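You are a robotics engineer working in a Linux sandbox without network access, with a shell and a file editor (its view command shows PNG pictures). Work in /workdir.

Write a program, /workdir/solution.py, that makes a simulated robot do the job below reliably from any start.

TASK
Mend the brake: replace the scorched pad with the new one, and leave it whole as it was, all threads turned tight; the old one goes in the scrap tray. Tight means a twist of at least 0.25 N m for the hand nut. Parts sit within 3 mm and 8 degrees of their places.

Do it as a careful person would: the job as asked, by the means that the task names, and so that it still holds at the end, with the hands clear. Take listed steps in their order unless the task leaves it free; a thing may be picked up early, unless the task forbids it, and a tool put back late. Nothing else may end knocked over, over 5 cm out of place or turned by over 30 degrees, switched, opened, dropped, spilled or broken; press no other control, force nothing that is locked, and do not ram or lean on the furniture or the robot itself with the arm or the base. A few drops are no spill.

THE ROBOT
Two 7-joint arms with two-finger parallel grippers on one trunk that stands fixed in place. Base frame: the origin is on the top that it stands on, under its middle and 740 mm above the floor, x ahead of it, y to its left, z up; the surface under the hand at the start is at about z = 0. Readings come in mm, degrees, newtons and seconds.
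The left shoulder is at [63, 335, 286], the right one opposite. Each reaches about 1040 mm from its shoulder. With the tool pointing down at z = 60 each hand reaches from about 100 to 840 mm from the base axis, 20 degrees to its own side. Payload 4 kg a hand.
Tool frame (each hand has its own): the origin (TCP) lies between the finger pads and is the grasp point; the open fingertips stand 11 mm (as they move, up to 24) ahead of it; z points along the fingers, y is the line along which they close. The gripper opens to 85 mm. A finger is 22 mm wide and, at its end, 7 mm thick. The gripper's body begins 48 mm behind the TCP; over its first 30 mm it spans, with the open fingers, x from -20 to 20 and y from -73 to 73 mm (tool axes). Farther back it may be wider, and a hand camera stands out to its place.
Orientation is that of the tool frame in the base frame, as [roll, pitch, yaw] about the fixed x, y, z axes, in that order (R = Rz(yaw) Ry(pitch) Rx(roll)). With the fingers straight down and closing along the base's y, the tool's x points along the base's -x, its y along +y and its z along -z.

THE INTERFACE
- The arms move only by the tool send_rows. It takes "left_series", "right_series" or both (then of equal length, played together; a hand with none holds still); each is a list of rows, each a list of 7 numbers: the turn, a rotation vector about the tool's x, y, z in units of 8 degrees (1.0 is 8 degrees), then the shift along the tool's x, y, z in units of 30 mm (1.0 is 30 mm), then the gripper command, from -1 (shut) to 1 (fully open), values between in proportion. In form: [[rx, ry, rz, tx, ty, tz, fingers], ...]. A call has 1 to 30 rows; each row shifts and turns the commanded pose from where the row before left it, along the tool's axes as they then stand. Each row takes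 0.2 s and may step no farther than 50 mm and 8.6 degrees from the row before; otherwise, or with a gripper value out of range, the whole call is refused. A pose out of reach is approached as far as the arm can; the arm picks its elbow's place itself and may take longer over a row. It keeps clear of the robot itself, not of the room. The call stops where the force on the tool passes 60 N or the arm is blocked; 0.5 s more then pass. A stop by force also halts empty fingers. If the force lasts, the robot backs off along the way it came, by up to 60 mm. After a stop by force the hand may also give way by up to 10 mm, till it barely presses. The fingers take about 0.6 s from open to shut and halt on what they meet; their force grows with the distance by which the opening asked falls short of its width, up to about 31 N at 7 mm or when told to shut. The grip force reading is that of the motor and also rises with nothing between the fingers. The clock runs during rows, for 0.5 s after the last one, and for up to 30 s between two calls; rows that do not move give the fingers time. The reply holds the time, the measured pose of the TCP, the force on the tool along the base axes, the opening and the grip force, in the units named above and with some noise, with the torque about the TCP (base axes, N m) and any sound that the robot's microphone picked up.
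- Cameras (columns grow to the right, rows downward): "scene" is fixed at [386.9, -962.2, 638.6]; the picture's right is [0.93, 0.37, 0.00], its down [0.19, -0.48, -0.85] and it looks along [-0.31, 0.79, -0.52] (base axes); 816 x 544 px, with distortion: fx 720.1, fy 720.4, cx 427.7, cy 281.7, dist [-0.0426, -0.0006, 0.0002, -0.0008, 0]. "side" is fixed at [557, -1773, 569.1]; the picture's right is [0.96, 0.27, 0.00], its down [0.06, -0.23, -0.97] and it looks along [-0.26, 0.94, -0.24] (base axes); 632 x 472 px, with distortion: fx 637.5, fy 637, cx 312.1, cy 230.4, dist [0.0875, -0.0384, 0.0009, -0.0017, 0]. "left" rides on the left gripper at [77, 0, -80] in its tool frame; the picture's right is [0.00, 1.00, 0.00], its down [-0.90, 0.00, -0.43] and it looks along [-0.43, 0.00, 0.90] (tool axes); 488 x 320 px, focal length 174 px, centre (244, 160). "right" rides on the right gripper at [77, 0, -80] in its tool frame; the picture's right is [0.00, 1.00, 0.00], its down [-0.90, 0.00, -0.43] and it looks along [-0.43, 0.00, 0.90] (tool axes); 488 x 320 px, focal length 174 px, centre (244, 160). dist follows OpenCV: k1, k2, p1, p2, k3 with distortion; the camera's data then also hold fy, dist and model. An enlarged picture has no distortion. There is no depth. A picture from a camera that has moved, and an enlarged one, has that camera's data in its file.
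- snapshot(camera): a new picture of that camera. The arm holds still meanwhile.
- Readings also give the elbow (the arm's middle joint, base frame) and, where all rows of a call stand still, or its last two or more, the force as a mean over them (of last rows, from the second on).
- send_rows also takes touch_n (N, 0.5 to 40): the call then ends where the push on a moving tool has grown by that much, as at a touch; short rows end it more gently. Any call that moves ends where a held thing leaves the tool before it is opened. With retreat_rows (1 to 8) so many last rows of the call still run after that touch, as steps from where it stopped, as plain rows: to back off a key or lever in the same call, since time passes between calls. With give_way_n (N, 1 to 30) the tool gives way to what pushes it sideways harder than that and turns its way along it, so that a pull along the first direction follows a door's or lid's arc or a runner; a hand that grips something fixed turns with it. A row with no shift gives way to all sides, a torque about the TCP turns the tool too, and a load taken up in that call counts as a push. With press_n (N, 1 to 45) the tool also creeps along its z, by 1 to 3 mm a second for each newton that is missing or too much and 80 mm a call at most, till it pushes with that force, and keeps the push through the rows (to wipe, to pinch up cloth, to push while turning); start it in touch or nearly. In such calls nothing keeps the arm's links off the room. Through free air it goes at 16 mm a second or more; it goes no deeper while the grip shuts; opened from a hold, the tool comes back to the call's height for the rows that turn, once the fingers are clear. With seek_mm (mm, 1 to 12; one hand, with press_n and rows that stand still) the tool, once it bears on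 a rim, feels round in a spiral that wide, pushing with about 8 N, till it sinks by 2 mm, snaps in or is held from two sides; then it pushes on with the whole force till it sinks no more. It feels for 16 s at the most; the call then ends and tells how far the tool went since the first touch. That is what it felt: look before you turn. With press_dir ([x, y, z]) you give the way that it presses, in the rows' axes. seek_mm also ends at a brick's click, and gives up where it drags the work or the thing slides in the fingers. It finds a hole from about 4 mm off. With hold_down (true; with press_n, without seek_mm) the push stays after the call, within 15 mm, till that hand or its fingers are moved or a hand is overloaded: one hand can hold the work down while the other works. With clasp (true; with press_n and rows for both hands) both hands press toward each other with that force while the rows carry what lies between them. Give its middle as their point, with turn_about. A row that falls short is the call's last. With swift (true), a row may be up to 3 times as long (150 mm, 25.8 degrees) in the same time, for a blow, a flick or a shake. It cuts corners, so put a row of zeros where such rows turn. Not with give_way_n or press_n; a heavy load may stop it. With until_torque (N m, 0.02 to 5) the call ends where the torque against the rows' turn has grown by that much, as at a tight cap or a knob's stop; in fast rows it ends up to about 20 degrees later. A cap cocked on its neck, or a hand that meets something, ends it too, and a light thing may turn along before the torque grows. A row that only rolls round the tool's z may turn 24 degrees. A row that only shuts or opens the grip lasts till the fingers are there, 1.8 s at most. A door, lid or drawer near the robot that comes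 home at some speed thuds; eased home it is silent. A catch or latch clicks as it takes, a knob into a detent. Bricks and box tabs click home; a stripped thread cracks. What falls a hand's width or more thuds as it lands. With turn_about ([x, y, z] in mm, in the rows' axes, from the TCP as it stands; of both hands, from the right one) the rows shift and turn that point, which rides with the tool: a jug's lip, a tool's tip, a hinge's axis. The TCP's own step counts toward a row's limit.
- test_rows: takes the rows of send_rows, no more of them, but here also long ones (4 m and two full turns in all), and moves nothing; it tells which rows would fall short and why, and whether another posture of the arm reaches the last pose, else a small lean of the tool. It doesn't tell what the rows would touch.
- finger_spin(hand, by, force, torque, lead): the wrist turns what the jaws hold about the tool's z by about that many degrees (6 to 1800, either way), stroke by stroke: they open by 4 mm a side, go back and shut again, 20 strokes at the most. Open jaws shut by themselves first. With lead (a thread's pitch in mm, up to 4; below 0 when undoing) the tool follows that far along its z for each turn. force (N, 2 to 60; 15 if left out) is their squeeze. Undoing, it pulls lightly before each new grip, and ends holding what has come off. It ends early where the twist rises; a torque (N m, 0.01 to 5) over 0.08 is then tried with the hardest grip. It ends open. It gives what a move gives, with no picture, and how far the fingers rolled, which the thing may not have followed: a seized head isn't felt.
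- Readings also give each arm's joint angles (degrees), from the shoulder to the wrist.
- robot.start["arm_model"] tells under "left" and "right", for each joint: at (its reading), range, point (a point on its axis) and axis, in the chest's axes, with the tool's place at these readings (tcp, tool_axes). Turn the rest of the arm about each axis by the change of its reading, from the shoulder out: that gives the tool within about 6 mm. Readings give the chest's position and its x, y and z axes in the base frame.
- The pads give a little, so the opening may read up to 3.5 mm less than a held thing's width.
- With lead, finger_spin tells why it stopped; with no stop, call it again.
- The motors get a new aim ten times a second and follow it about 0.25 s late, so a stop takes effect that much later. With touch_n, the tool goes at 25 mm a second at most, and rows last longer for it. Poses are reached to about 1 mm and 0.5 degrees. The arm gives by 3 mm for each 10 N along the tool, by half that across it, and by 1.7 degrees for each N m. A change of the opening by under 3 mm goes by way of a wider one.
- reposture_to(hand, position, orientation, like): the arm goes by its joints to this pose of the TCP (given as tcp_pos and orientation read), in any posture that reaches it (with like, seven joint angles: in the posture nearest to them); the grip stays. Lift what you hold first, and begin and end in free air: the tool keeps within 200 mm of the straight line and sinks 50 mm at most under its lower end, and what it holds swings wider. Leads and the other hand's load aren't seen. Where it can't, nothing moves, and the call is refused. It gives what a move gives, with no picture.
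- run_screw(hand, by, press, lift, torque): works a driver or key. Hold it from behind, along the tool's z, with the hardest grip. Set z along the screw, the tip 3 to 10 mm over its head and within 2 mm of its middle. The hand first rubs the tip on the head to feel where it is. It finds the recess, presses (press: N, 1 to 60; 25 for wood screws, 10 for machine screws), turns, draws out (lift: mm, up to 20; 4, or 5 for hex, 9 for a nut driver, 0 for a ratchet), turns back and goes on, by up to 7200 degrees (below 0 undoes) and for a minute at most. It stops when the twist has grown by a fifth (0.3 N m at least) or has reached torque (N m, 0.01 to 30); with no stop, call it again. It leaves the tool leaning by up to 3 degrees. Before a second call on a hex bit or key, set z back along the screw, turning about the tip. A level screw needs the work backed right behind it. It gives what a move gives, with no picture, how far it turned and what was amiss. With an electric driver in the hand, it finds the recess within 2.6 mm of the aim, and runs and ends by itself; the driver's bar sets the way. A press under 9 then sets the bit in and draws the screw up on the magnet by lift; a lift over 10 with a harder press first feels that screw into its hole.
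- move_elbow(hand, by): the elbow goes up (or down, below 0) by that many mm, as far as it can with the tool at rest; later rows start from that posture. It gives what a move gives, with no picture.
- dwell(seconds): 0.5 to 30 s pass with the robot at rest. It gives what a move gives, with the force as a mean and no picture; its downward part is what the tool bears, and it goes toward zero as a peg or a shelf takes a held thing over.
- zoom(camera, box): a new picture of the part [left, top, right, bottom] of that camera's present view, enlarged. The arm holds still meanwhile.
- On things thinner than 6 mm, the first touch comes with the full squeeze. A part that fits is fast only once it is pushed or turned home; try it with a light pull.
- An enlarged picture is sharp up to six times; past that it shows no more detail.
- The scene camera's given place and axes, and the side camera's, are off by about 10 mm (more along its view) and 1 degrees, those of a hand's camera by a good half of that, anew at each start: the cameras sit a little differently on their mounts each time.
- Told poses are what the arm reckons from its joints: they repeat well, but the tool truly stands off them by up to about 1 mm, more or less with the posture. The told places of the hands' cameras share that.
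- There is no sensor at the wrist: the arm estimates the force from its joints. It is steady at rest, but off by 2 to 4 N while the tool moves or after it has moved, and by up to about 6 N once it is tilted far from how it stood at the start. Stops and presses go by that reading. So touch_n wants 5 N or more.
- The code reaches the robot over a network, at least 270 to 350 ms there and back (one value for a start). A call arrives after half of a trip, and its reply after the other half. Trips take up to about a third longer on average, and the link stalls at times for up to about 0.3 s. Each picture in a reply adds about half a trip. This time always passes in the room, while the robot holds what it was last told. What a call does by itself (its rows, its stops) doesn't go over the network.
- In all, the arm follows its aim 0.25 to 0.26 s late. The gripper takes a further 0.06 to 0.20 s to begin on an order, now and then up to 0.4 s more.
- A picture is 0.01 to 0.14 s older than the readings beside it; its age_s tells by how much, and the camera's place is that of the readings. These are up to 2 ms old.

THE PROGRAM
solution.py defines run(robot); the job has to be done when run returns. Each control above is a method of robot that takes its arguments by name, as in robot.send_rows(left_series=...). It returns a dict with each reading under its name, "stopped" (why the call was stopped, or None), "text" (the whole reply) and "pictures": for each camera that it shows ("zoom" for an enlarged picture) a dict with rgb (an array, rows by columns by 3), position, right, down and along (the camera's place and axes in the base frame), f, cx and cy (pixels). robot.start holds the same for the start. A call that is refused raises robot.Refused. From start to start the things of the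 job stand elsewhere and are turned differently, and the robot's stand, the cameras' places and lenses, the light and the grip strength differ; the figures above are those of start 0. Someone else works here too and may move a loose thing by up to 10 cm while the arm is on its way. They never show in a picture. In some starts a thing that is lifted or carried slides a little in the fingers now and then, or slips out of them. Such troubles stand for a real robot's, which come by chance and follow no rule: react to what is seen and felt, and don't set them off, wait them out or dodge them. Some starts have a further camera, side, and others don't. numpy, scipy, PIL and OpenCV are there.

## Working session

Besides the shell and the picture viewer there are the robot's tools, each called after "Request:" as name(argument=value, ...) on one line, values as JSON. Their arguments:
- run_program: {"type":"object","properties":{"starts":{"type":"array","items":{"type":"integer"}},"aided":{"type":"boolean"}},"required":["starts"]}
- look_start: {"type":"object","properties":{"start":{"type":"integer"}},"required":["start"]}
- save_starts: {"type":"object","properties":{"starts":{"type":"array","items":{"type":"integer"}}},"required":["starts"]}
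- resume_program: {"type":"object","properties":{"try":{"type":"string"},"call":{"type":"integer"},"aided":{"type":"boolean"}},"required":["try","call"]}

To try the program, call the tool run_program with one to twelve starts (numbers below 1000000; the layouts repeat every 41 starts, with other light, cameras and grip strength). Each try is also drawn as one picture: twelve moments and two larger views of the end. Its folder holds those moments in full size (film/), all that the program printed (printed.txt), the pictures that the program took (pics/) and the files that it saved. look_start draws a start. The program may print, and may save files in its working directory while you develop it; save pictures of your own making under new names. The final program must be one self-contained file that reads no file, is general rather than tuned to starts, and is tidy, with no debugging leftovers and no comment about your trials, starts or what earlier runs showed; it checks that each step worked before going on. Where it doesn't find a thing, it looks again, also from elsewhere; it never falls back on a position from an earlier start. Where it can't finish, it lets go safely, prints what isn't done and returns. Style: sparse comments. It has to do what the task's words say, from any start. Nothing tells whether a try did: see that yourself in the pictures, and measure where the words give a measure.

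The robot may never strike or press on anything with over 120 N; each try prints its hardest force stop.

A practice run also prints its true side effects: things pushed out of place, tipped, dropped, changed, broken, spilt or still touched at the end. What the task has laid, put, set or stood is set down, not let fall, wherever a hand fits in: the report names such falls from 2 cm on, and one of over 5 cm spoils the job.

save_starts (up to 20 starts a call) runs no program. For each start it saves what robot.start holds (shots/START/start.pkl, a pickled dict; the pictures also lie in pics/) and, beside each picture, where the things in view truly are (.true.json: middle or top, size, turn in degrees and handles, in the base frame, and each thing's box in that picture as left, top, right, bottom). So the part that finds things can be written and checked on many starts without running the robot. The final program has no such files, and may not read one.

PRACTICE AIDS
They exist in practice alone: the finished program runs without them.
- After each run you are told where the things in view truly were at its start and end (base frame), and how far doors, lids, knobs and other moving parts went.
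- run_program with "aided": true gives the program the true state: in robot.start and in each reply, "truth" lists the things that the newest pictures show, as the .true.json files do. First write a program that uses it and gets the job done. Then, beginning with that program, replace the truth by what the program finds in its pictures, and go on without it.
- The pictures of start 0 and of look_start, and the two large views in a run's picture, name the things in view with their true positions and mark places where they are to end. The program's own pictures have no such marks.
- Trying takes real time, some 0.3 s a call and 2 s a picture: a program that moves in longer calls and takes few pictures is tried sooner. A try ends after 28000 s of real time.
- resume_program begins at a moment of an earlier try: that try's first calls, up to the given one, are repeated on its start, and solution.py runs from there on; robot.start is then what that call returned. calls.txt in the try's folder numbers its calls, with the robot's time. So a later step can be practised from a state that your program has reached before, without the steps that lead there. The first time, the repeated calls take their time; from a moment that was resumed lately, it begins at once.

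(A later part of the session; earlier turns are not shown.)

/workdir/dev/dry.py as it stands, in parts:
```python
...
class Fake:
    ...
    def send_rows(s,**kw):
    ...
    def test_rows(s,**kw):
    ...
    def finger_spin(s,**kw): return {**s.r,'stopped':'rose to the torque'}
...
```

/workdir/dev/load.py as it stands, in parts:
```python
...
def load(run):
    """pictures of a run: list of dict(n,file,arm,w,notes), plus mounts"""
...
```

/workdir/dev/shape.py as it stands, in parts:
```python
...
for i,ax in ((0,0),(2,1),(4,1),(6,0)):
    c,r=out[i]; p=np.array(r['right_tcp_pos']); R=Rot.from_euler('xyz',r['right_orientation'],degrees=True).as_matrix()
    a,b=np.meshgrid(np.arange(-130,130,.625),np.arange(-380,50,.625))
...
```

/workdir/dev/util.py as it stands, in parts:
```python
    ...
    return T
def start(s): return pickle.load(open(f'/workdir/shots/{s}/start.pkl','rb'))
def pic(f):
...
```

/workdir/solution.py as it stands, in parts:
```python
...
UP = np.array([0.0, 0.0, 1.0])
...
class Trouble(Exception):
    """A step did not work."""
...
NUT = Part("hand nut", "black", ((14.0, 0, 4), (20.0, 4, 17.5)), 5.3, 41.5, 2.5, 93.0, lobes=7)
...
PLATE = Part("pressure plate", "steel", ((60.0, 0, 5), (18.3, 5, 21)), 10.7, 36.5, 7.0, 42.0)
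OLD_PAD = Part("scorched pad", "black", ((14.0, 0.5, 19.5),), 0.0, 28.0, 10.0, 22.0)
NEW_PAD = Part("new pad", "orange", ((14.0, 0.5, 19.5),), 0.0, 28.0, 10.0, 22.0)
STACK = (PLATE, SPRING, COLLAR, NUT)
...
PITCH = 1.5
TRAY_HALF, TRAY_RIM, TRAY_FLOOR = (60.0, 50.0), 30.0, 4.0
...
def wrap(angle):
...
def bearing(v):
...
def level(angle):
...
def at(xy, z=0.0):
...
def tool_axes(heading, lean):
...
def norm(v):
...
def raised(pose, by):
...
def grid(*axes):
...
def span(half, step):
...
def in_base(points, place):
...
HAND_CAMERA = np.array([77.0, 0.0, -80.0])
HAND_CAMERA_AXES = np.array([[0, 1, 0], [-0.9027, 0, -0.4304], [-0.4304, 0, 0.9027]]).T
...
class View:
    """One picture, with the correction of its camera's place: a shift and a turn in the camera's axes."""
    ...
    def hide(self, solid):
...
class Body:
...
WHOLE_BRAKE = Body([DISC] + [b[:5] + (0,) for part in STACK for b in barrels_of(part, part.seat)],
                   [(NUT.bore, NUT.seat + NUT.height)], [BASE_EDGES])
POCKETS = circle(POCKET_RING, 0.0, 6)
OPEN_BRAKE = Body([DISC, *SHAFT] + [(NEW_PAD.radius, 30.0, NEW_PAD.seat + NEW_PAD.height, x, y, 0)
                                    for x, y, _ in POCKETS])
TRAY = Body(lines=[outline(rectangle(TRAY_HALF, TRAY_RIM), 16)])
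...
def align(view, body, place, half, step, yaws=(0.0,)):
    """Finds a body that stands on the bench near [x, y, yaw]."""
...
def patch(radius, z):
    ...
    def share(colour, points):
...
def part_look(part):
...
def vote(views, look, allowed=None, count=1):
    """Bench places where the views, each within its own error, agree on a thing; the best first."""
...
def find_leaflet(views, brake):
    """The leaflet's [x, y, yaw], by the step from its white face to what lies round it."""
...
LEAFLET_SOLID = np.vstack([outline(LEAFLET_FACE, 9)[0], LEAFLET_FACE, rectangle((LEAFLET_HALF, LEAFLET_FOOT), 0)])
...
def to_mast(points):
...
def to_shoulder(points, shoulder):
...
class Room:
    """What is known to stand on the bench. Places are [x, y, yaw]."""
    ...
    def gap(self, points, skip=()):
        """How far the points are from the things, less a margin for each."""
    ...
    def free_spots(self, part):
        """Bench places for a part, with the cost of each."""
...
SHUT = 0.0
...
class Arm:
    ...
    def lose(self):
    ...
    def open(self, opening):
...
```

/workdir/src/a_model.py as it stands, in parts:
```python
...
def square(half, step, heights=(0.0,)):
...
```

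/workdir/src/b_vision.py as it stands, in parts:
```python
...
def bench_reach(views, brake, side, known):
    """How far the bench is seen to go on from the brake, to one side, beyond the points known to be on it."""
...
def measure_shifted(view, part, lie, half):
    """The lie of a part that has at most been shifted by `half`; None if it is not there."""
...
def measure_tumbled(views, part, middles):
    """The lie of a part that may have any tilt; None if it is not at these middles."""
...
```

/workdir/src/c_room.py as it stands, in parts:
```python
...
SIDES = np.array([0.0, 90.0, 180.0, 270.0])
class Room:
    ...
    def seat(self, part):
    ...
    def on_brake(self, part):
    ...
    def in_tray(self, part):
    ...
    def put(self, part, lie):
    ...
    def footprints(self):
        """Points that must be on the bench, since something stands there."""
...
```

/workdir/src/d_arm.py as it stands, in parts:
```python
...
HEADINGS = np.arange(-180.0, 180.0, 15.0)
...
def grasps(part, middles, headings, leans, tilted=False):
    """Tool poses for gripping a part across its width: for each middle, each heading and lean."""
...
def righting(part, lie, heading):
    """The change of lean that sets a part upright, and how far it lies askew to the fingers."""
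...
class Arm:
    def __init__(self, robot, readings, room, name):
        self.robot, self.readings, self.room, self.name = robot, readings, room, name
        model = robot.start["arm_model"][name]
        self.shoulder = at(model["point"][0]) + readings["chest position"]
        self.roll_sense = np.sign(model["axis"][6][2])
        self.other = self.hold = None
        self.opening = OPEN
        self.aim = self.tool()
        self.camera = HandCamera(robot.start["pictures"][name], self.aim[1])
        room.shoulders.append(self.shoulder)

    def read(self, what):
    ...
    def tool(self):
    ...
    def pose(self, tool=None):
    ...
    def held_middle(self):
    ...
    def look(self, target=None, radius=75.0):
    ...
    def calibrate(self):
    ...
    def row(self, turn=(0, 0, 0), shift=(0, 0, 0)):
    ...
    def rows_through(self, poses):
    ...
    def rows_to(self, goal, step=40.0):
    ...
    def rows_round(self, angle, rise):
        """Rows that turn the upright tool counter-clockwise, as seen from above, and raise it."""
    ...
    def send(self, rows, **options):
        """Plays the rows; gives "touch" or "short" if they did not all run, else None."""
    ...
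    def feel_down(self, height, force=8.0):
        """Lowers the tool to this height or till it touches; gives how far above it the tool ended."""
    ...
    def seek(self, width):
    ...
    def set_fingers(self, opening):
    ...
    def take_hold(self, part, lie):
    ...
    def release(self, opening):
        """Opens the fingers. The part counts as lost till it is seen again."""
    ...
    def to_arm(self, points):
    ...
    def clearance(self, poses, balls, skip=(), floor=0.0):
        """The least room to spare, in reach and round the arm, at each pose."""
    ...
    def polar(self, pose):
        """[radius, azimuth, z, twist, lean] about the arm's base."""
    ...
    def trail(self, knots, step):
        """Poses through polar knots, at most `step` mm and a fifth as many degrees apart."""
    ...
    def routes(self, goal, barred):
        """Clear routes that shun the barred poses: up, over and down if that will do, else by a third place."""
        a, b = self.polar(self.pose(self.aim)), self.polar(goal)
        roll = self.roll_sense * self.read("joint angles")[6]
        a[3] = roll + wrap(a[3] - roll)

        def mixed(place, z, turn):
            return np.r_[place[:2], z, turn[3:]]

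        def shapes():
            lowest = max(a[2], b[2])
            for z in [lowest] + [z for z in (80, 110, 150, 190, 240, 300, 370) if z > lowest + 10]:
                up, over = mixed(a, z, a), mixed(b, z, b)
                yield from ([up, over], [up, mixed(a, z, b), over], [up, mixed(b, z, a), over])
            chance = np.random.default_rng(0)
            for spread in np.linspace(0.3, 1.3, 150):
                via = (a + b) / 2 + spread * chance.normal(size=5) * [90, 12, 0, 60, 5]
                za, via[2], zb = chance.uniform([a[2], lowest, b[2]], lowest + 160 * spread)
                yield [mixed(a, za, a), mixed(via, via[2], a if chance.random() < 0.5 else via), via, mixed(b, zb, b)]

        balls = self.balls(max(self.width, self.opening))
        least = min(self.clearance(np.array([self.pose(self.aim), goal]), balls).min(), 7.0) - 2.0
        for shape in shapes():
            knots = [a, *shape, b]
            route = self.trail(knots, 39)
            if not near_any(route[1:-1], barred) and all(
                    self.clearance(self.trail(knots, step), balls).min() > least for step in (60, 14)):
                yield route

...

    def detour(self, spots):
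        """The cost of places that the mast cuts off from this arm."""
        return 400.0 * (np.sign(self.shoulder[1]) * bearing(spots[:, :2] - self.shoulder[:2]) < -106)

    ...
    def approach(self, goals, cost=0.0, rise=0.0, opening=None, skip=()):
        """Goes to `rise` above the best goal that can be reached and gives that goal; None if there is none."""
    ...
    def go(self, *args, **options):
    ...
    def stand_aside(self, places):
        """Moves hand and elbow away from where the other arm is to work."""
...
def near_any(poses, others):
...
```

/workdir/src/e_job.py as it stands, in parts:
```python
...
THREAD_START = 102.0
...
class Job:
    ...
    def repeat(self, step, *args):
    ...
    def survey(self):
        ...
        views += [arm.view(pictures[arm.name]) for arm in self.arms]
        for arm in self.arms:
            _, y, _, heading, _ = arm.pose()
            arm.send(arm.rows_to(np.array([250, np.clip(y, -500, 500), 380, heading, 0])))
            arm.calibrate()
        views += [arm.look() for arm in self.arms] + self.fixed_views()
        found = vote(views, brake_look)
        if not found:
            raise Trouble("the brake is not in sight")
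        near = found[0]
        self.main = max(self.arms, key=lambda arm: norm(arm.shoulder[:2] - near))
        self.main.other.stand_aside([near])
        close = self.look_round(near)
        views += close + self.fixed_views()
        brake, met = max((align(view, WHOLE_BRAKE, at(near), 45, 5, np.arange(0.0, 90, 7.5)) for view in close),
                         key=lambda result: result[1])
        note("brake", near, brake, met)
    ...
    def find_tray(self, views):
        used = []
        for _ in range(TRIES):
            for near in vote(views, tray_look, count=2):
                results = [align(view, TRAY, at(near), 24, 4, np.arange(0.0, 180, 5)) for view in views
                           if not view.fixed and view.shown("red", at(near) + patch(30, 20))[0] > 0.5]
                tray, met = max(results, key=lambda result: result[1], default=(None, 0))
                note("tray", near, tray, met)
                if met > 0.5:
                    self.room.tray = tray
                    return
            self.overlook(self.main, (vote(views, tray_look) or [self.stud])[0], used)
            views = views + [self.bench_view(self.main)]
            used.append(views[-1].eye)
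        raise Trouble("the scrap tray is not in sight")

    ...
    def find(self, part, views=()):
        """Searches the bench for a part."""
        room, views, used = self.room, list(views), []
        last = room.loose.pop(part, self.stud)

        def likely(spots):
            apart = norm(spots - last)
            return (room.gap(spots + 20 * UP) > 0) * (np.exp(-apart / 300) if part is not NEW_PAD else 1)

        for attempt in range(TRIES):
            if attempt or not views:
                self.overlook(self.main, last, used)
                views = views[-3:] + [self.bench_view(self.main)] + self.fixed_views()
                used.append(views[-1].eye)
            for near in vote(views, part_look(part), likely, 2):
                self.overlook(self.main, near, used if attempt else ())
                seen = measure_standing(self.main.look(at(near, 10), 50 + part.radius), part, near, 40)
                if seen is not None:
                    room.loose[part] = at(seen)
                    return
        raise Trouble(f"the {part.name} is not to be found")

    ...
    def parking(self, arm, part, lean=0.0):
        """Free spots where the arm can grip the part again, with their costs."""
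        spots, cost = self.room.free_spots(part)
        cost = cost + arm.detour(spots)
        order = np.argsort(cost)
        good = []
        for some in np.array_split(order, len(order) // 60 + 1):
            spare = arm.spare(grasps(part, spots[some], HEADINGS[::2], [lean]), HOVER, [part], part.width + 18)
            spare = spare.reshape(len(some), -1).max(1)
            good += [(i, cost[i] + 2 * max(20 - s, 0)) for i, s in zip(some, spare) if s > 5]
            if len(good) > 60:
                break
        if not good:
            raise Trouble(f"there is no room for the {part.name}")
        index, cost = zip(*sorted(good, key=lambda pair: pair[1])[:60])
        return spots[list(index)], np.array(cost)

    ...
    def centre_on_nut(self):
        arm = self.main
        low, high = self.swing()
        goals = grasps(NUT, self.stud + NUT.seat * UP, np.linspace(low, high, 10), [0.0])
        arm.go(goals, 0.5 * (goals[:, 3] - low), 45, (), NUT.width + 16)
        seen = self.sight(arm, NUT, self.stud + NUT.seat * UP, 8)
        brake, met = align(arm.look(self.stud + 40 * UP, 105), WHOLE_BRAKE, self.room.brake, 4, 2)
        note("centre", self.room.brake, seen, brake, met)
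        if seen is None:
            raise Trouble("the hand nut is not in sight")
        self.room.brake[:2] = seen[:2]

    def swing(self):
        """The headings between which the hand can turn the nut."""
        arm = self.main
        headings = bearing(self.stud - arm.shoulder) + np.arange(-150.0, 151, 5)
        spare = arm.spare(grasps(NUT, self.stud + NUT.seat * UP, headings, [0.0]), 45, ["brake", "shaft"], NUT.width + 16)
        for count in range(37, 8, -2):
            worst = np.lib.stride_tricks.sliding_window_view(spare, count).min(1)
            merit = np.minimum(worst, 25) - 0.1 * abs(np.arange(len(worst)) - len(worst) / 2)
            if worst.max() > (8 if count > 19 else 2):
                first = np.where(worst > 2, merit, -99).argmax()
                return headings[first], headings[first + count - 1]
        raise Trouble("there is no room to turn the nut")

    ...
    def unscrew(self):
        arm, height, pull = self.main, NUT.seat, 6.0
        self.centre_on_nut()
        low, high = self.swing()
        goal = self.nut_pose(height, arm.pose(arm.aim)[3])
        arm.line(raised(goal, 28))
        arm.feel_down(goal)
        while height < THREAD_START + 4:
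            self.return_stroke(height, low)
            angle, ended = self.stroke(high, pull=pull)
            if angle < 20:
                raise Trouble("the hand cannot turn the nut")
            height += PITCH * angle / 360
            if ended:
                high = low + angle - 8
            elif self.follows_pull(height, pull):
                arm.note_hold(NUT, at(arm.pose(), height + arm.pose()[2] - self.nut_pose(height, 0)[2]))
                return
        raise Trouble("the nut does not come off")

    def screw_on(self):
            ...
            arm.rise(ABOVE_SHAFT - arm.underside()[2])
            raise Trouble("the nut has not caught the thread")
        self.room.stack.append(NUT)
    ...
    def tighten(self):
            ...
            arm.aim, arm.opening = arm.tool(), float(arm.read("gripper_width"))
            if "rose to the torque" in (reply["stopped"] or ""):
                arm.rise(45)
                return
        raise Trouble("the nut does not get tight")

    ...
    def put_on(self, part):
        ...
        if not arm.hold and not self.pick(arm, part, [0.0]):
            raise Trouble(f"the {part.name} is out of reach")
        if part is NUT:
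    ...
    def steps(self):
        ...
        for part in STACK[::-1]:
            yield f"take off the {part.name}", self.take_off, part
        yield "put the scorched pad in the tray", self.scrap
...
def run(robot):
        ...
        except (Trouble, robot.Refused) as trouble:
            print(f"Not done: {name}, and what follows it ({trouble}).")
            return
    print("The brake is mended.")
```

```bash
cd /workdir && python - <<'E'
s=open('src/d_arm.py').read()
old=s[s.index("        balls = self.balls(max(self.width, self.opening))"):s.index("    def detour(self, spots):")]
new='''        def clear(knots, least):
            return all(self.clearance(self.trail(knots, step), balls).min() > least - 2 for step in (60, 14))

        balls = self.balls(max(self.width, self.opening))
        ends = self.clearance(np.array([self.pose(self.aim), goal]), balls)
        least = np.clip(ends.min(), 1.0, 7.0)
        for shape in shapes():
            route = self.trail([a, *shape, b], 39)
            if not near_any(route[1:-1], barred) and clear([*shape, b], least) and clear([a, shape[0]], min(ends[0], least)):
                yield route

    def shortfalls(self, poses):
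        """Those of the poses that the arm says it would not reach in passing through them."""
        poses = poses[::-len(poses) // 30][::-1]
        text = self.robot.test_rows(**{f"{self.name}_series": self.rows_through(poses)})["text"]
        rows = text.partition("would fall short")[2].partition("(")[0]
        return [poses[int(row) - 1] for row in re.findall(r"\\d+", rows)]

'''
s=s.replace(old,new)
open('src/d_arm.py','w').write(s)
E
cat > src/e_look.py <<'E'


# ---------------------------------------------------------------- looking

HIGH, LOW = 300.0, 190.0


class Lookout:
    """Finds the things and keeps the room up to date."""

    def __init__(self, robot):
        self.robot, self.room = robot, Room()
        readings = dict(robot.start)
        left, right = self.arms = [Arm(robot, readings, self.room, name) for name in ("left", "right")]
        left.other, right.other = right, left
        self.main = self.arm = left
        self.views = []         # wide ones, of the search in hand
        self.viewpoints = []
        self.just_found = set()

    def use(self, arm, *places):
        if arm is not self.arm:
            self.arm.stand_aside([self.room.stud, *places])
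            self.arm = arm

    def fixed_views(self):
        names = [name for name in ("scene", "side") if name in self.robot.start["pictures"]]
        return [View(self.robot.snapshot(camera=name)["pictures"][name]) for name in names]

    def of_bench(self, view):
        view.hide(in_base(LEAFLET_SOLID, self.room.leaflet))
        return view

    def overlook(self, target, height):
        """Brings the hand's camera over a place, to see it from a new side; tells whether it could."""
        arm, room = self.arm, self.room
        goals = grid(span(280, 40) + target[0], span(280, 40) + target[1], [height, height + 60], HEADINGS[::2], [0.0])
        axes = tool_axes(goals[:, 3], goals[:, 4])
        ray = goals[:, :3] + axes @ HAND_CAMERA - target
        right, down, along = np.einsum("ni,nij->jn", -ray, axes @ HAND_CAMERA_AXES)
        framed = (abs(right) < 0.7 * along) & (-0.6 * along < down) & (down < -0.05 * along)
        goals, ray = goals[framed], ray[framed]
        line = target + np.linspace(0.1, 0.9, 12)[:, None] * ray[:, None]
        blocked = np.min([to_mast(line), arm.other.to_arm(line), room.gap(line, ["shaft", *STACK[1:]]) + 12]
                         + [to_shoulder(line, shoulder) for shoulder in room.shoulders], (0, 2)) < 12

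        def angle_to(way):
            return np.degrees(np.arccos(np.clip(ray @ way / norm(ray) / norm(way), -1, 1)))

        cost = 1.5 * angle_to(UP) + 0.3 * goals[:, 2] + 200 * blocked + 0.05 * norm(goals[:, :3] - arm.pose()[:3])
        for seen, eye in self.viewpoints:
            if norm(seen - target) < 40:
                cost += 4 * np.maximum(38 - angle_to(eye - target), 0)
        if arm.approach(goals, cost) is None:
            return False
        axes, tcp = arm.tool()
        self.viewpoints.append((target, tcp + axes @ HAND_CAMERA))
        return True

    def widen_search(self, place):
        """Adds a view of the bench round a place, from a new side."""
        if not self.overlook(at(place, 20), HIGH):
            self.use(self.arm.other, place)
            self.overlook(at(place, 20), HIGH)
        self.views = self.views[-8:] + [self.of_bench(self.arm.look())]

    # ---- the brake, the leaflet, the bench and the tray

    def survey(self):
        pictures = self.robot.start["pictures"]
        self.views = [View(pictures[name]) for name in ("scene", "side") if name in pictures]
        for arm in self.arms:
            arm.camera.calibrate(pictures[arm.name], arm.width)
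            self.views.append(arm.camera.view(pictures[arm.name], arm.width))
        homes, tried = [arm.pose() for arm in self.arms], []

        def untried(spots):
            return np.prod([norm(spots - spot) > 70 for spot in tried], 0)

        for x, turn in ((250, 0), (330, 70), (200, -70), (330, 140), (200, -140)):
            for arm, (_, y, _, heading, _) in zip(self.arms, homes):
                goals = grid(x + span(40, 40), np.clip(y, -500, 500) + span(40, 40), [380], heading + turn + span(20, 20), [0])
                arm.approach(goals, norm(goals - goals.mean(0)))
                arm.calibrate()
            self.views += [arm.look() for arm in self.arms] + self.fixed_views()
            for near in vote(self.views, brake_look, untried):
                if self.place_brake(near):
                    return
                tried.append(near)
        raise Trouble("the brake is not in sight")

    def look_round(self, spot):
        arm, views = self.main, []
        out = bearing(spot - arm.shoulder)
        for twist in np.sign(arm.polar(arm.pose())[3]) * np.array([115, 0, -115]):
            back, across, turn = grid(np.arange(0.0, 220, 40), span(80, 40), span(30, 10)).T
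            tcp = at(spot, HIGH + 5) - back[:, None] * level(out) + across[:, None] * level(out + 90)
            if arm.approach(np.c_[tcp, out + twist + turn, 0 * turn], 0.3 * np.hypot(back, across) + abs(turn)) is not None:
                views.append(arm.look())
        return views

    def place_brake(self, near):
        room = self.room
        self.main = self.arm = max(self.arms, key=lambda arm: norm(at(arm.shoulder) - near))
        self.main.other.stand_aside([near])
        close = self.look_round(near)
        self.views += close + self.fixed_views()
        results = [align(view, WHOLE_BRAKE, near, 45, 5, np.arange(0.0, 90, 7.5)) for view in close]
        brake, met = max(results, key=lambda result: result[1], default=(None, 0))
        if met < 0.5:
            return False
        room.leaflet = find_leaflet(self.views, brake)
        brake[2] += 90 * np.round(wrap(room.leaflet[2] - brake[2]) / 90)
        room.brake = brake
        self.views = [self.of_bench(view) for view in self.views]
        by_hand = [view for view in self.views if not view.fixed]
        room.reach = np.array([bench_reach(by_hand, brake, side, room.footprints()) for side in SIDES])
        room.parts = {part: Lie(room.seat(part)) for part in STACK}
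        return True

    def tray_in(self, views):
        """Looks for the tray in these views; tells whether it is there."""
        for near in vote(views, tray_look, count=2):
            results = [align(view, TRAY, near, 24, 4, np.arange(0.0, 180, 5)) for view in views
                       if not view.fixed and view.share("red", near + patch(30, 20)) > 0.4]
            tray, met = max(results, key=lambda result: result[1], default=(None, 0))
            if met > 0.5:
                self.room.tray = tray
                return True
        return False

    def find_tray(self):
        for _ in range(4):
            if self.views and self.tray_in(self.views):
                return
            self.views += [self.of_bench(view) for view in self.fixed_views()]
            self.widen_search((vote(self.views, tray_look) or [self.room.stud])[0])
        raise Trouble("the scrap tray is not in sight")

    def centre_on_nut(self):
        """Sights the nut from two sides, which tells the stud's place from the error in the camera's."""
        arm, room, rows, places = self.main, self.room, [], []
        goals = raised(grasps(NUT, [room.seat(NUT)], HEADINGS, [0.0]), 45)
        for side in (90, -90):
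            arm.go(goals, abs(wrap(HEADINGS - bearing(room.stud - arm.shoulder) - side)), opening=NUT.opening)
            seen = measure_shifted(arm.look(room.seat(NUT)), NUT, room.parts[NUT], 10)
            if seen is None:
                raise Trouble("the hand nut is not in sight")
            rows.append(np.c_[np.eye(2), arm.tool()[0][:2, :2]])
            places.append(seen.middle[:2])
        solved = np.linalg.lstsq(np.vstack(rows + [0.2 * np.eye(4)[2:]]), np.r_[(*places, [0, 0])], rcond=None)[0]
        room.brake[:2] = solved[:2]
        arm.camera.eye = arm.camera.eye - at(solved[2:])
        room.parts.update({part: Lie(room.seat(part)) for part in STACK})

    def find_scorched_pad(self):
        arm, room = self.main, self.room
        self.use(arm)
        self.overlook(at(room.brake, PAD_TOP), 165)
        view = arm.look(at(room.brake, 35), 90)
        place, met = align(view, OPEN_BRAKE, room.stud, 2, 2, np.arange(0.0, 60, 3))
        pads = in_base(POCKETS, at(room.brake, place[2]))
        sound = view.share("orange", pads[:, None] + patch(9, NEW_PAD.half))
        if met < 0.4 or np.sort(sound)[1] - sound.min() < 0.3:
            raise Trouble("no scorched pad stands out")
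        room.pocket, room.sound_pads = pads[sound.argmin()], np.delete(pads, sound.argmin(), 0)
        room.parts[OLD_PAD] = Lie(room.pocket)

    # ---- the loose parts

    def find(self, part):
        """Searches for a lost part: where its colour shows, where it last was, and on the brake."""
        room, last, tried = self.room, at(self.room.lost[part]), []

        def likely(spots):
            high = spots + 15 * UP
            return (room.gap(high, ["tray"]) > 0) * (to_mast(high) > 0) * np.exp(-norm(spots - last) / 300)

        if self.viewpoints:
            self.views += [self.of_bench(view) for view in self.fixed_views()]
        self.widen_search(last)
        for near in vote(self.views, part_look(part), likely, 2) + [last, room.stud]:
            if any(norm(near - spot) < 25 for spot in tried):
                continue
            tried.append(near)
            lie = self.examine(part, near)
            if lie:
                room.put(part, lie)
                self.just_found.add(part)
                self.views, self.viewpoints = [], []
                return
        raise Trouble(f"the {part.name} is not to be found")

    def examine(self, part, near):
        """The lie of a part that rests on anything near this place, from two sides; None if it is not there."""
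        target, views = at(near, 30), []
        for _ in range(2):
            if not self.overlook(target, LOW):
                return None
            views.append(self.arm.look(target, 90 + part.radius))
        size = np.hypot(part.radius, part.half)
        middles = square(60, 4, np.arange(part.half, 125, 4)) + near
        borne = np.minimum(self.room.gap(middles), middles[:, 2] - 2) < min(size, 25)
        lie = measure_tumbled(views, part, middles[borne & (self.room.gap(middles, ["shaft"]) > -4)])
        return lie if lie and self.room.gap(lie.middle, ["shaft"]) > -6 else None

    def sight(self, part, lie, half=12.0):
        """Measures a part from close above. It is lost if it is not within `half` of this lie."""
        seen = measure_shifted(self.arm.look(lie.middle), part, lie, half)
        trusted = part in self.just_found
        self.just_found.discard(part)
        if not seen and not trusted:
            self.room.lose(part, lie.middle)
            raise Trouble(f"the {part.name} is not where it should be")
        self.room.put(part, seen or lie)

    def take_stock(self, but):
        """Notices if another part on the bench is now seen elsewhere."""
        room, view = self.room, self.of_bench(self.arm.look())
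        for part, lie in list(room.parts.items()):
            if part is but or lie.middle[2] != part.half or measure_shifted(view, part, lie, 8):
                continue
            seen = measure_shifted(view, part, lie, 110)
            if seen and norm(seen.middle - lie.middle) > 15 and room.gap(seen.middle, [part]) > 0:
                room.lose(part, seen.middle)
                raise Trouble(f"the {part.name} has been moved")
E
cat > src/f_job.py <<'E'


# ---------------------------------------------------------------- handling

HOVER = 38.0
OVER_SHAFT = 119.0
LEANS = np.array([0.0, -6, 6, -12, 12, -18, 18, -24, 24, -29])
TILTS = span(40, 8)


class Handler(Lookout):
    """Picks parts up and sets them down."""

    def __init__(self, robot):
        super().__init__(robot)
        self.seat_grasps = {}
        self.snags = {}

    def seat_headings(self, part):
        if part in STACK:
            return HEADINGS
        return (bearing(self.room.pocket - self.room.stud) + grid([0, 180], span(4, 4)).sum(1))

    def way_in(self, part, middle):
        """How far above its place a part has to be brought, and what the fingers rightly come close to."""
        if norm(at(middle) - self.room.stud) < min(part.radius, 20) + 8:
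            return max(OVER_SHAFT + part.half - middle[2], 12.0), [part, "shaft"]
        in_pocket = self.room.pocket is not None and norm(middle - self.room.pocket) < 3.5
        return HOVER, [part] + ["pads"] * bool(in_pocket)

    def pick(self, part, leans):
        """Takes a part from where it lies; False if this arm cannot get at it."""
        arm, room = self.arm, self.room
        lie, seated = room.parts[part], room.seated(part)
        headings = self.seat_headings(part) if seated else lie.towards + HEADINGS
        leans = [lean for lean in leans if not seated or abs(lean) <= (0 if part in STACK else 12)]
        goals = grasps(part, [lie.middle], headings, leans, lie.tilt > 30)
        turn, askew = righting(part, lie, goals[:, 3])
        cost = 3 * abs(goals[:, 4] + turn) + 5 * askew
        for heading in self.snags.get(part, ()):
            cost += 80 * (abs(wrap(2 * (goals[:, 3] - heading))) < 50)
        rise, skip = self.way_in(part, lie.middle)
        goal = arm.approach(goals, cost, rise, part.opening, skip)
        if goal is None:
            return False
        self.take_stock(part)
        if not seated:
            self.sight(part, lie)
            goal[:3] += room.parts[part].middle - lie.middle
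            arm.line(raised(goal, rise))
        self.grip(part, goal, rise)
        if seated:
            self.seat_grasps[part] = goal
        arm.rise(rise)
        return True

    def grip(self, part, goal, rise):
        arm, lie = self.arm, self.room.parts[part]
        if arm.feel_down(goal[2]) < 4:
            arm.set_fingers(SHUT)
            if arm.width > 8 if lie.tilt else abs(arm.width - part.width) < 4:
                arm.take_hold(part, lie)
                return
            arm.set_fingers(part.opening)
        self.snags.setdefault(part, []).append(goal[3])
        self.room.lose(part, lie.middle)
        arm.line(raised(goal, rise))
        raise Trouble(f"the fingers did not get hold of the {part.name}")

    def take(self, part):
        """Takes a part with whichever hand gets at it."""
        for arm in (self.main, self.main.other):
            self.use(arm, self.room.parts[part].middle)
            if self.pick(part, LEANS):
                return
        raise Trouble(f"the {part.name} is out of reach")

    def fetch(self, arm, part, leans):
        """Gets a part into this hand, by way of a better place if need be."""
        for _ in range(4):
            lie = self.room.parts[part]
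            self.use(arm, lie.middle)
            if (part is OLD_PAD or not lie.tilt) and self.pick(part, leans):
                return
            self.take(part)
            self.set_aside(arm, leans[0])
        raise Trouble(f"the {part.name} cannot be brought within reach")

    def parking(self, part, taker, lean):
        """Free spots that the arm in use reaches and where the taker can grip the part again, with their costs."""
        spots, cost = self.room.free_spots(part)
        cost = cost + taker.detour(spots)
        order, good = np.argsort(cost), []

        def spare(arm, some, leans):
            goals = grasps(part, spots[some], HEADINGS[::2], leans)
            return arm.spare(goals, HOVER, part.opening, [part, "arm"]).reshape(len(some), -1).max(1)

        for some in np.array_split(order, len(order) // 60 + 1) if len(order) else ():
            least = spare(taker, some, [lean])
            if self.arm is not taker:
                cost[some] += self.arm.detour(spots[some])
                least = np.minimum(least, spare(self.arm, some, [0.0]))
            good += [(cost[i] + 2 * max(20 - s, 0), i) for i, s in zip(some, least) if s > 5]
            if len(good) > 80:
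                break
        if not good:
            raise Trouble(f"there is no room for the {part.name}")
        cost, index = zip(*sorted(good)[:80])
        return spots[list(index)], np.array(cost)

    def carry(self, middles, cost, rise):
        """Brings the held part over the best of these places, as upright as can be; None if there is no way."""
        hold = self.arm.hold
        goals = hold.poses(middles, HEADINGS, np.clip(hold.lean, -30, 60) + TILTS)
        cost = np.repeat(cost, len(goals) // len(middles)) + 0.2 * hold.part.radius * abs(goals[:, 4] - hold.lean)
        return self.arm.approach(goals, cost, rise)

    def lay_down(self, goal, rise, floor=0.0):
        """Lowers the held part till it rests, lets go and looks at it."""
        arm, hold = self.arm, self.arm.hold
        early = arm.feel_down(goal[2] - 10, 7) - 10
        spot = at(arm.held_middle(), floor + hold.part.half)
        if not -7 < early < (18 if hold.bumped else 7):
            hold.bumped = True
            self.room.kept_free.append((None, spot, 20.0))
            arm.line(raised(goal, rise))
            raise Trouble(f"the {hold.part.name} does not come to rest there")
        arm.release(hold.part.opening)
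        arm.line(raised(goal, rise))
        self.sight(hold.part, Lie(spot), 20)

    def set_aside(self, taker, lean=0.0):
        part = self.arm.hold.part
        goal = self.carry(*self.parking(part, taker, lean), HOVER)
        if goal is None:
            raise Trouble(f"there is no way to set the {part.name} down")
        self.lay_down(goal, HOVER)

    def start_afresh(self):
        """Empties the hand and finds what is lost."""
        if self.arm.hold:
            self.set_aside(self.arm)
        elif self.arm.opening == SHUT:
            self.arm.set_fingers(NUT.opening)
        for part in list(self.room.lost):
            self.find(part)

    def let_go(self):
        arm = self.arm
        if arm.hold:
            arm.feel_down(0.0)
            arm.release(arm.hold.part.opening)
        arm.set_fingers(max(arm.opening, NUT.opening))
        arm.rise(max(LOW - arm.pose()[2], 0.0))


# ---------------------------------------------------------------- the job

TIGHT = 0.6
PULL = 6.0
TRIES = 8


class Job(Handler):
    def __init__(self, robot):
        super().__init__(robot)
        self.threaded = True

    # ---- the nut

    @property
    def nut_height(self):
        return self.room.parts[NUT].middle[2]

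    def nut_poses(self, headings):
        return grasps(NUT, [at(self.room.brake, self.nut_height)], headings, [0.0])

    def swing(self):
        """The headings between which the hand can turn the nut."""
        headings = bearing(self.room.stud - self.main.shoulder) + span(150, 5)
        spare = self.main.spare(grasps(NUT, [self.room.seat(NUT)], headings, [0.0]), 45, NUT.opening, [NUT, "shaft"])
        for count in range(37, 8, -2):
            worst = np.lib.stride_tricks.sliding_window_view(spare, count).min(1)
            merit = np.minimum(worst, 25) - 0.1 * abs(np.arange(len(worst)) - len(worst) / 2)
            if worst.max() > (8 if count > 19 else 2):
                first = np.where(worst > 2, merit, -99).argmax()
                return headings[first], headings[first + count - 1]
        raise Trouble("there is no room to turn the nut")

    def angle_to(self, heading):
        """How far the hand has to turn to get to this heading, the way that its wrist can."""
        out = bearing(self.room.stud - self.main.shoulder)
        return wrap(heading - out) - wrap(self.main.pose(self.main.aim)[3] - out)

    def reach_nut(self, first, last):
        arm = self.main
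        self.use(arm)
        goals = self.nut_poses(np.linspace(first, last, 10))
        goal = arm.go(goals, abs(goals[:, 3] - first), 45, NUT.opening, [NUT, "shaft"])
        if arm.feel_down(goal[2]) > 4:
            arm.line(raised(goal, 45))
            self.room.lose(NUT, self.room.parts[NUT].middle)
            raise Trouble("the fingers do not get round the hand nut")

    def return_stroke(self, heading):
        arm = self.main
        arm.opening = NUT.opening
        rows = [arm.row()] + arm.rows_to(self.nut_poses([arm.pose(arm.aim)[3]])[0])
        arm.send(rows + arm.rows_round(self.angle_to(heading), 0.0))

    def stroke(self, heading, push=0.0, **options):
        """Grips the nut and turns it to the heading; gives how far it turned and how the call ended."""
        arm, angle = self.main, self.angle_to(heading)
        arm.opening = SHUT
        rows = [arm.row()] + [arm.row(shift=(0, 0, push))] * bool(push) + arm.rows_round(angle, PITCH * angle / 360)
        ended = arm.send(rows, **options)
        if abs(arm.width - NUT.width) > 4:
            raise Trouble("the fingers are not round the hand nut")
        return angle - self.angle_to(heading), ended

    def nut_turned(self, angle):
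        self.room.parts[NUT] = Lie(at(self.room.brake, min(self.nut_height + PITCH * angle / 360, THREAD_START)))

    def nut_follows_pull(self):
        arm, height = self.main, self.main.pose()[2]
        arm.send([arm.row(shift=(0, 0, arm.aim[1][2] - height - PULL))] + [arm.row()] * 3)
        return arm.pose()[2] - height > 0.55 * PULL

    def unscrew(self):
        arm, (low, high) = self.main, self.swing()
        self.reach_nut(low, high)
        left_to_turn = 360 * ((THREAD_START - self.nut_height) / PITCH + 3)
        while left_to_turn > 0:
            self.return_stroke(low)
            angle, ended = self.stroke(high)
            if angle < 20:
                raise Trouble("the hand cannot turn the nut")
            left_to_turn -= angle
            self.nut_turned(angle)
            if ended:
                high = low + angle - 8
            if self.nut_height > THREAD_START - 1.2 and self.nut_follows_pull():
                self.threaded = False
                arm.take_hold(NUT, Lie(at(arm.pose(), THREAD_START + PULL)))
                arm.rise(OVER_SHAFT + NUT.half - THREAD_START - PULL)
                return
        raise Trouble("the nut does not come off")

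    def start_thread(self):
        arm, (low, high) = self.main, self.swing()
        self.fetch(arm, NUT, [0.0])
        headings = np.linspace(low + 30, high, 8)
        hover = self.lower_onto(NUT, at(self.room.brake, THREAD_START), headings, high - headings, 5)
        angle, _ = self.stroke(low, push=4.0)
        if self.nut_follows_pull():
            arm.rise(hover[2] - arm.pose()[2])
            raise Trouble("the nut has not caught the thread")
        arm.hold, self.threaded = None, True
        self.room.parts[NUT] = Lie(at(self.room.brake, THREAD_START + PITCH * angle / 360))

    def screw_down(self):
        arm, (low, high) = self.main, self.swing()
        if self.threaded:
            self.reach_nut(high, low)
        else:
            self.start_thread()
        stalls = 0
        while self.nut_height > NUT.seat - 2:
            self.return_stroke(high)
            angle, ended = self.stroke(low, until_torque=0.4)
            self.nut_turned(angle)
            if ended and self.nut_height < NUT.seat + 2.5:
                break
            stalls += bool(ended)
            if ended == "short":
                low = high + min(angle + 8, -30)
            if stalls > 3:
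                arm.set_fingers(NUT.opening)
                self.unscrew()
                raise Trouble("the nut binds before it is home")
        self.return_stroke((low + high) / 2)

    def tighten(self):
        arm = self.main
        self.screw_down()
        for _ in range(5):
            arm.readings.update(self.robot.finger_spin(hand=arm.name, by=540, force=40, torque=TIGHT, lead=PITCH))
            arm.aim, arm.opening = arm.tool(), max(arm.width, NUT.width + 8)
            if "rose to the torque" in (arm.readings["stopped"] or ""):
                break
        else:
            raise Trouble("the nut does not get tight")
        arm.rise(45)
        self.sight(NUT, Lie(self.room.seat(NUT)))
        if not self.room.seated(NUT):
            raise Trouble("the nut is tight but not home")

    # ---- the other parts

    def make_room(self):
        self.room.kept_free.append((PLATE, self.parking(PLATE, self.main, 0.0)[0][0], PLATE.radius))

    def find_new_pad(self):
        if NEW_PAD not in self.room.parts:
            self.room.lose(NEW_PAD, self.room.stud)
            self.find(NEW_PAD)

    def take_off(self, part):
        if not self.room.on_brake(part):
            return
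        if part is NUT and self.threaded:
            self.unscrew()
        else:
            self.take(part)
        self.set_aside(self.main)

    def over_tray(self):
        """Brings the held part over the tray, wherever that now stands; None if this arm has no way there."""
        room, rise = self.room, HOVER + TRAY_RIM
        for _ in range(3):
            tray = room.tray
            spots = in_base(grid(span(24, 12), span(12, 12), [TRAY_FLOOR + OLD_PAD.half]), tray)
            crowded = room.gap(spots, ["tray"]) < OLD_PAD.radius + 2
            goal = self.carry(spots, 0.6 * norm(spots - spots.mean(0)) + 500 * crowded, rise)
            if goal is None:
                return None
            self.views = [self.of_bench(self.arm.look())]
            self.find_tray()
            self.views, self.viewpoints = [], []
            if norm(raised(goal, rise)[:3] - self.arm.pose()[:3]) < 5 and norm(
                    (room.tray - tray) * [1, 1, 0]) < 5 and abs(wrap(2 * (room.tray[2] - tray[2]))) < 10:
                return goal
        raise Trouble("the scrap tray does not stay put")

    def scrap(self):
        for arm in (self.main, self.main.other):
            if self.room.in_tray(OLD_PAD):
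                return
            self.fetch(arm, OLD_PAD, LEANS)
            goal = self.over_tray()
            if goal is None:
                self.set_aside(arm.other)
            else:
                self.lay_down(goal, HOVER + TRAY_RIM, TRAY_FLOOR)
        if not self.room.in_tray(OLD_PAD):
            raise Trouble("the scorched pad is not in the tray")

    def lower_onto(self, part, middle, headings, cost, slack):
        """Brings the held part down to its place, feeling for the way in; gives the pose above it."""
        arm = self.main
        rise, skip = self.way_in(part, middle)
        goal = arm.go(arm.hold.poses([middle], headings, [arm.hold.lean]), cost, rise, skip=skip)
        early = arm.feel_down(goal[2] - 6, 9) - 6
        if early > slack / 4:
            arm.seek(5 if part is NEW_PAD else 7)
            early = arm.feel_down(goal[2] - 6, 9) - 6
        if early > slack:
            arm.rise(rise - early)
            raise Trouble(f"the {part.name} does not go into its place")
        return raised(goal, rise)

    def put_in(self, part):
        arm, room = self.main, self.room
        if room.seated(part):
            return
        *_, heading, lean = self.seat_grasps[OLD_PAD if part is NEW_PAD else part]
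        self.fetch(arm, part, [lean])
        headings = self.seat_headings(part)
        hover = self.lower_onto(part, room.seat(part), headings, 0.3 * abs(wrap(headings - heading)), 7)
        home = arm.held_middle()[2] < part.seat + 3
        arm.release(part.opening)
        arm.rise(hover[2] - arm.pose()[2])
        if home:
            self.sight(part, Lie(room.seat(part)))
        else:
            self.find(part)
        if not room.seated(part):
            raise Trouble(f"the {part.name} does not sit in its place")

    def check_tray(self):
        lie = self.room.parts[OLD_PAD]
        if self.overlook(lie.middle, LOW):
            self.tray_in([self.of_bench(self.arm.look())])
            self.sight(OLD_PAD, lie)
        self.scrap()

    def steps(self):
        return ([("find the brake", self.survey), ("find the scrap tray", self.find_tray),
                 ("find the new pad", self.find_new_pad), ("find room for the parts", self.make_room),
                 ("centre on the nut", self.centre_on_nut)]
                + [(f"take off the {part.name}", self.take_off, part) for part in STACK[::-1]]
                + [("pick out the scorched pad", self.find_scorched_pad), ("put it in the scrap tray", self.scrap)]
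                + [(f"put in the {part.name}", self.put_in, part) for part in (NEW_PAD, *STACK[:-1])]
                + [("screw the hand nut tight", self.tighten), ("check the scrap tray", self.check_tray),
                   ("move the hand clear", self.let_go)])

    def achieve(self, step, *args):
        """Tries a step till it has worked; tells whether it has."""
        for _ in range(TRIES):
            try:
                self.start_afresh()
                step(*args)
                return True
            except (Trouble, self.robot.Refused, ValueError) as trouble:
                print(f"Setback: {trouble}.")
        return False


def run(robot):
    job = Job(robot)
    steps = job.steps()
    while steps and job.achieve(*steps[0][1:]):
        del steps[0]
    if not steps:
        print("The brake is mended.")
        return
    print("Not done:", "; ".join(name for name, *_ in steps))
    try:
        job.let_go()
    except (Trouble, robot.Refused) as trouble:
        print(f"The hand is not clear: {trouble}.")
E
rm src/e_job.py
cat > src/z_dev.py <<'E'


# ======== development only
import traceback as _tb, pickle as _pickle, time as _time
np.set_printoptions(precision=1, suppress=True, linewidth=220)
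_S = {"clock": 0, "n": 0, "truth": {}, "job": None, "met": [], "rec": [], "faults": []}
_FAULTS = __FAULTS__


def _fmt(a):
    if isinstance(a, Lie):
        return "%s tilt %.0f/%.0f" % (a.middle, a.tilt, a.towards)
    return "%.2f" % a if isinstance(a, (float, np.floating)) else a.name if isinstance(a, Part) else str(a)


def note(*a):
    _print("[%d %.0f]" % (_S["n"], _S["clock"]), *map(_fmt, a), file=_log, flush=True)


_print, _log = print, open("log.txt", "w")


def print(*a):
    note("PRINT", *a)
    _print("[%d]" % _S["n"], *[str(x)[-300:] for x in a])
    e = __import__("sys").exc_info()[1]
    if e is not None and not isinstance(e, Trouble):
        note("TRACE", _tb.format_exc())


def _true(part):
    t = _S["truth"].get(part.name)
    return t and (t["centre"], t["tilt"], t["yaw"])


def _wrap(owner, name, after=None, before=None):
    f = owner[name] if isinstance(owner, dict) else getattr(owner, name)

    def g(*a, **k):
        if before:
            before(*a, **k)
        r = f(*a, **k)
        if after:
            after(r, *a, **k)
        return r
    if isinstance(owner, dict):
        owner[name] = g
    else:
        setattr(owner, name, g)


def _mets():
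    m, _S["met"] = _S["met"], []
    return "met " + " ".join("%.2f" % v for v in m)


def _keep(kind, views, part, arg, r):
    _S["rec"].append(dict(kind=kind, n=_S["n"], part=part.name, truth=_S["truth"].get(part.name), arg=arg, got=r and vars(r),
                          views=[dict(n=v._n, eye=v.eye, axes=v.axes, grey=v.grey, free=np.packbits(v.free > 0)) for v in views]))


_G = globals()
_wrap(View, "__init__", lambda r, v, p: setattr(v, "_n", p.get("_n", 0)))
_wrap(_G, "fit", lambda r, *a: _S["met"].append(r[2]) if len(a) < 6 or len(a[5]) > 2 else None)
_wrap(_G, "measure_shifted", lambda r, v, p, lie, half: (note("shifted", p, lie.middle, half, "->", r, _mets(), "true", _true(p)),
                                                         _keep("shifted", [v], p, (vars(lie), half), r)), lambda *a: _mets())
_wrap(_G, "measure_tumbled", lambda r, v, p, m: (note("tumbled", p, len(m), "->", r, _mets(), "true", _true(p)),
                                                 _keep("tumbled", v, p, m.astype(np.float16), r)), lambda *a: _mets())
_wrap(_G, "align", lambda r, *a: note("align", *r))
_wrap(_G, "vote", lambda r, v, *a, **k: note("vote", len(v), [p[:2] for p in r]))
_wrap(HandCamera, "calibrate", lambda r, c, *a: note("mount", c.eye - HAND_CAMERA, _mets()), lambda *a: _mets())
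_wrap(Lookout, "place_brake", lambda r, j, *a: note("room", j.room.brake, "leaflet", j.room.leaflet, "reach", j.room.reach))
_wrap(Lookout, "centre_on_nut", lambda r, j: note("centred", j.room.brake, j.main.camera.eye - HAND_CAMERA, _true(NUT)))
_wrap(Job, "achieve", None, lambda j, s, *a: note("STEP", s.__name__, *a))
_wrap(Job, "__init__", lambda r, j, robot: _S.update(job=j))
_wrap(Arm, "feel_down", lambda r, a, h, *f: note("felt", h, r, a.hold and a.hold.part, a.hold and a.held_middle()))
_wrap(Arm, "take_hold", lambda r, a, p, lie: (note("HOLD", a.name, p, a.hold.offset, a.hold.lean, a.width), _S.update(holds=_S.get("holds", []) + [p.name], rows=0)))
_wrap(Arm, "lose_hold", None, lambda a: note("DROP", a.hold.part, a.held_middle()))


class _Spy:
    def __init__(self, robot):
        self._r, self.start, self.Refused = robot, robot.start, robot.Refused
        key = tuple(np.round(robot.start["right_tcp_pos"][:2]).astype(int))
        _S["faults"] = [list(f) for k, fs in _FAULTS.items() if norm(np.subtract(k, key)) < 2.5 for f in fs]

    def _fault(self, kw):
        """(part, n-th hold, rows into the carry, lean): opens the fingers for a moment."""
        job = _S["job"]
        hold = job and job.arm.hold
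        if not hold or len(kw) > 1:
            return kw
        (side, rows), = kw.items()
        for f in _S["faults"]:
            if f[0] == hold.part.name and _S["holds"].count(f[0]) == f[1] and _S["rows"] + len(rows) > f[2]:
                _S["faults"].remove(f)
                k = max(f[2] - _S["rows"], 0)
                note("INJECT", f)
                tip = [[0, np.sign(f[3]), 0, 0, 0, 0, -1]] * int(abs(f[3]) / 8)
                back = [[0, -np.sign(f[3]), 0, 0, 0, 0, -1]] * len(tip)
                loose = [[0, 0, 0, 0, 0, 0, (hold.part.width + 7) / 42.5 - 1]] + [[0] * 6 + [(hold.part.width + 7) / 42.5 - 1]] * 3
                for part in (rows[:k], tip, loose, [r[:6] + loose[0][6:] for r in back]):
                    if part:
                        self._r.send_rows(**{side: part})
                        _S["n"] += 1
                return {side: [[0, 0, 0, 0, 0, 0, -1]]}
        _S["rows"] += len(rows)
        return kw

    def __getattr__(self, name):
        def call(**kw):
            if name == "send_rows":
                kw = self._fault(kw)
            r = getattr(self._r, name)(**kw)
            _S["n"] += 1
            _S["clock"] = r.get("clock", _S["clock"])
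            for p in r.get("pictures", {}).values():
                p["_n"] = _S["n"]
            for t in r.get("truth", []):
                if "centre" in t:
                    old = _S["truth"].get(t["name"])
                    if old and t["name"] != "pad" and norm(np.subtract(old["centre"], t["centre"])) > 8 and max(old["foot_top_z"][0], t["foot_top_z"][0]) < 2:
                        note("MOVED", t["name"], old["centre"], t["centre"], "last seen", old["n"])
                    t["n"] = _S["n"]
                    _S["truth"][t["name"]] = t
            if name == "test_rows":
                if "fall short" in r["text"]:
                    note("   test:", r["text"][:170])
            elif name not in ("zoom", "snapshot"):
                h = kw.get("hand") or ("left" if "left_series" in kw else "right")
                extra = [l[:150] for l in r["text"].split("\n") if not l.startswith(("left_", "right_", "chest", "clock")) and "joints allow" not in l]
                opts = {k: v for k, v in kw.items() if not k.endswith("series") and k not in ("hand", "press_dir")}
                note("  ", name[:4], h[0], len(kw.get(h + "_series", [])), opts or "", r[h + "_tcp_pos"], np.array(r[h + "_orientation"]), "F", r[h + "_contact_force"],
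                     "Tz", r[h + "_torque"][2], "w", r[h + "_gripper_width"], "q3", r[h + "_joint angles"][2], extra or "")
            return r
        return call


_run = run


def run(robot):
    try:
        _run(_Spy(robot))
    except Exception:
        print(_tb.format_exc())
    _pickle.dump(_S["rec"], open("rec.pkl", "wb"))
E
cat > build.sh <<'E'
#!/bin/bash
# build.sh: with the development tail (faults from dev/faults.py); build.sh final: without
cd /workdir
if [ "$1" = final ]; then cat src/[a-y]_*.py > solution.py
else cat src/[a-z]_*.py > solution.py; python - <<'P'
import pickle,numpy as np
F=eval(open('dev/faults.py').read())
F={tuple(int(round(v)) for v in pickle.load(open(f'shots/{s}/start.pkl','rb'))['right_tcp_pos'][:2]):f for s,f in F.items()}
s=open('solution.py').read().replace('__FAULTS__',repr(F)); open('solution.py','w').write(s)
P
fi
python -m py_compile solution.py && wc -l solution.py
E
echo '{}' > dev/faults.py; ./build.sh; python -m pyflakes solution.py 2>&1 | head
```

```text
1906 solution.py
python3.13: No module named pyflakes
```

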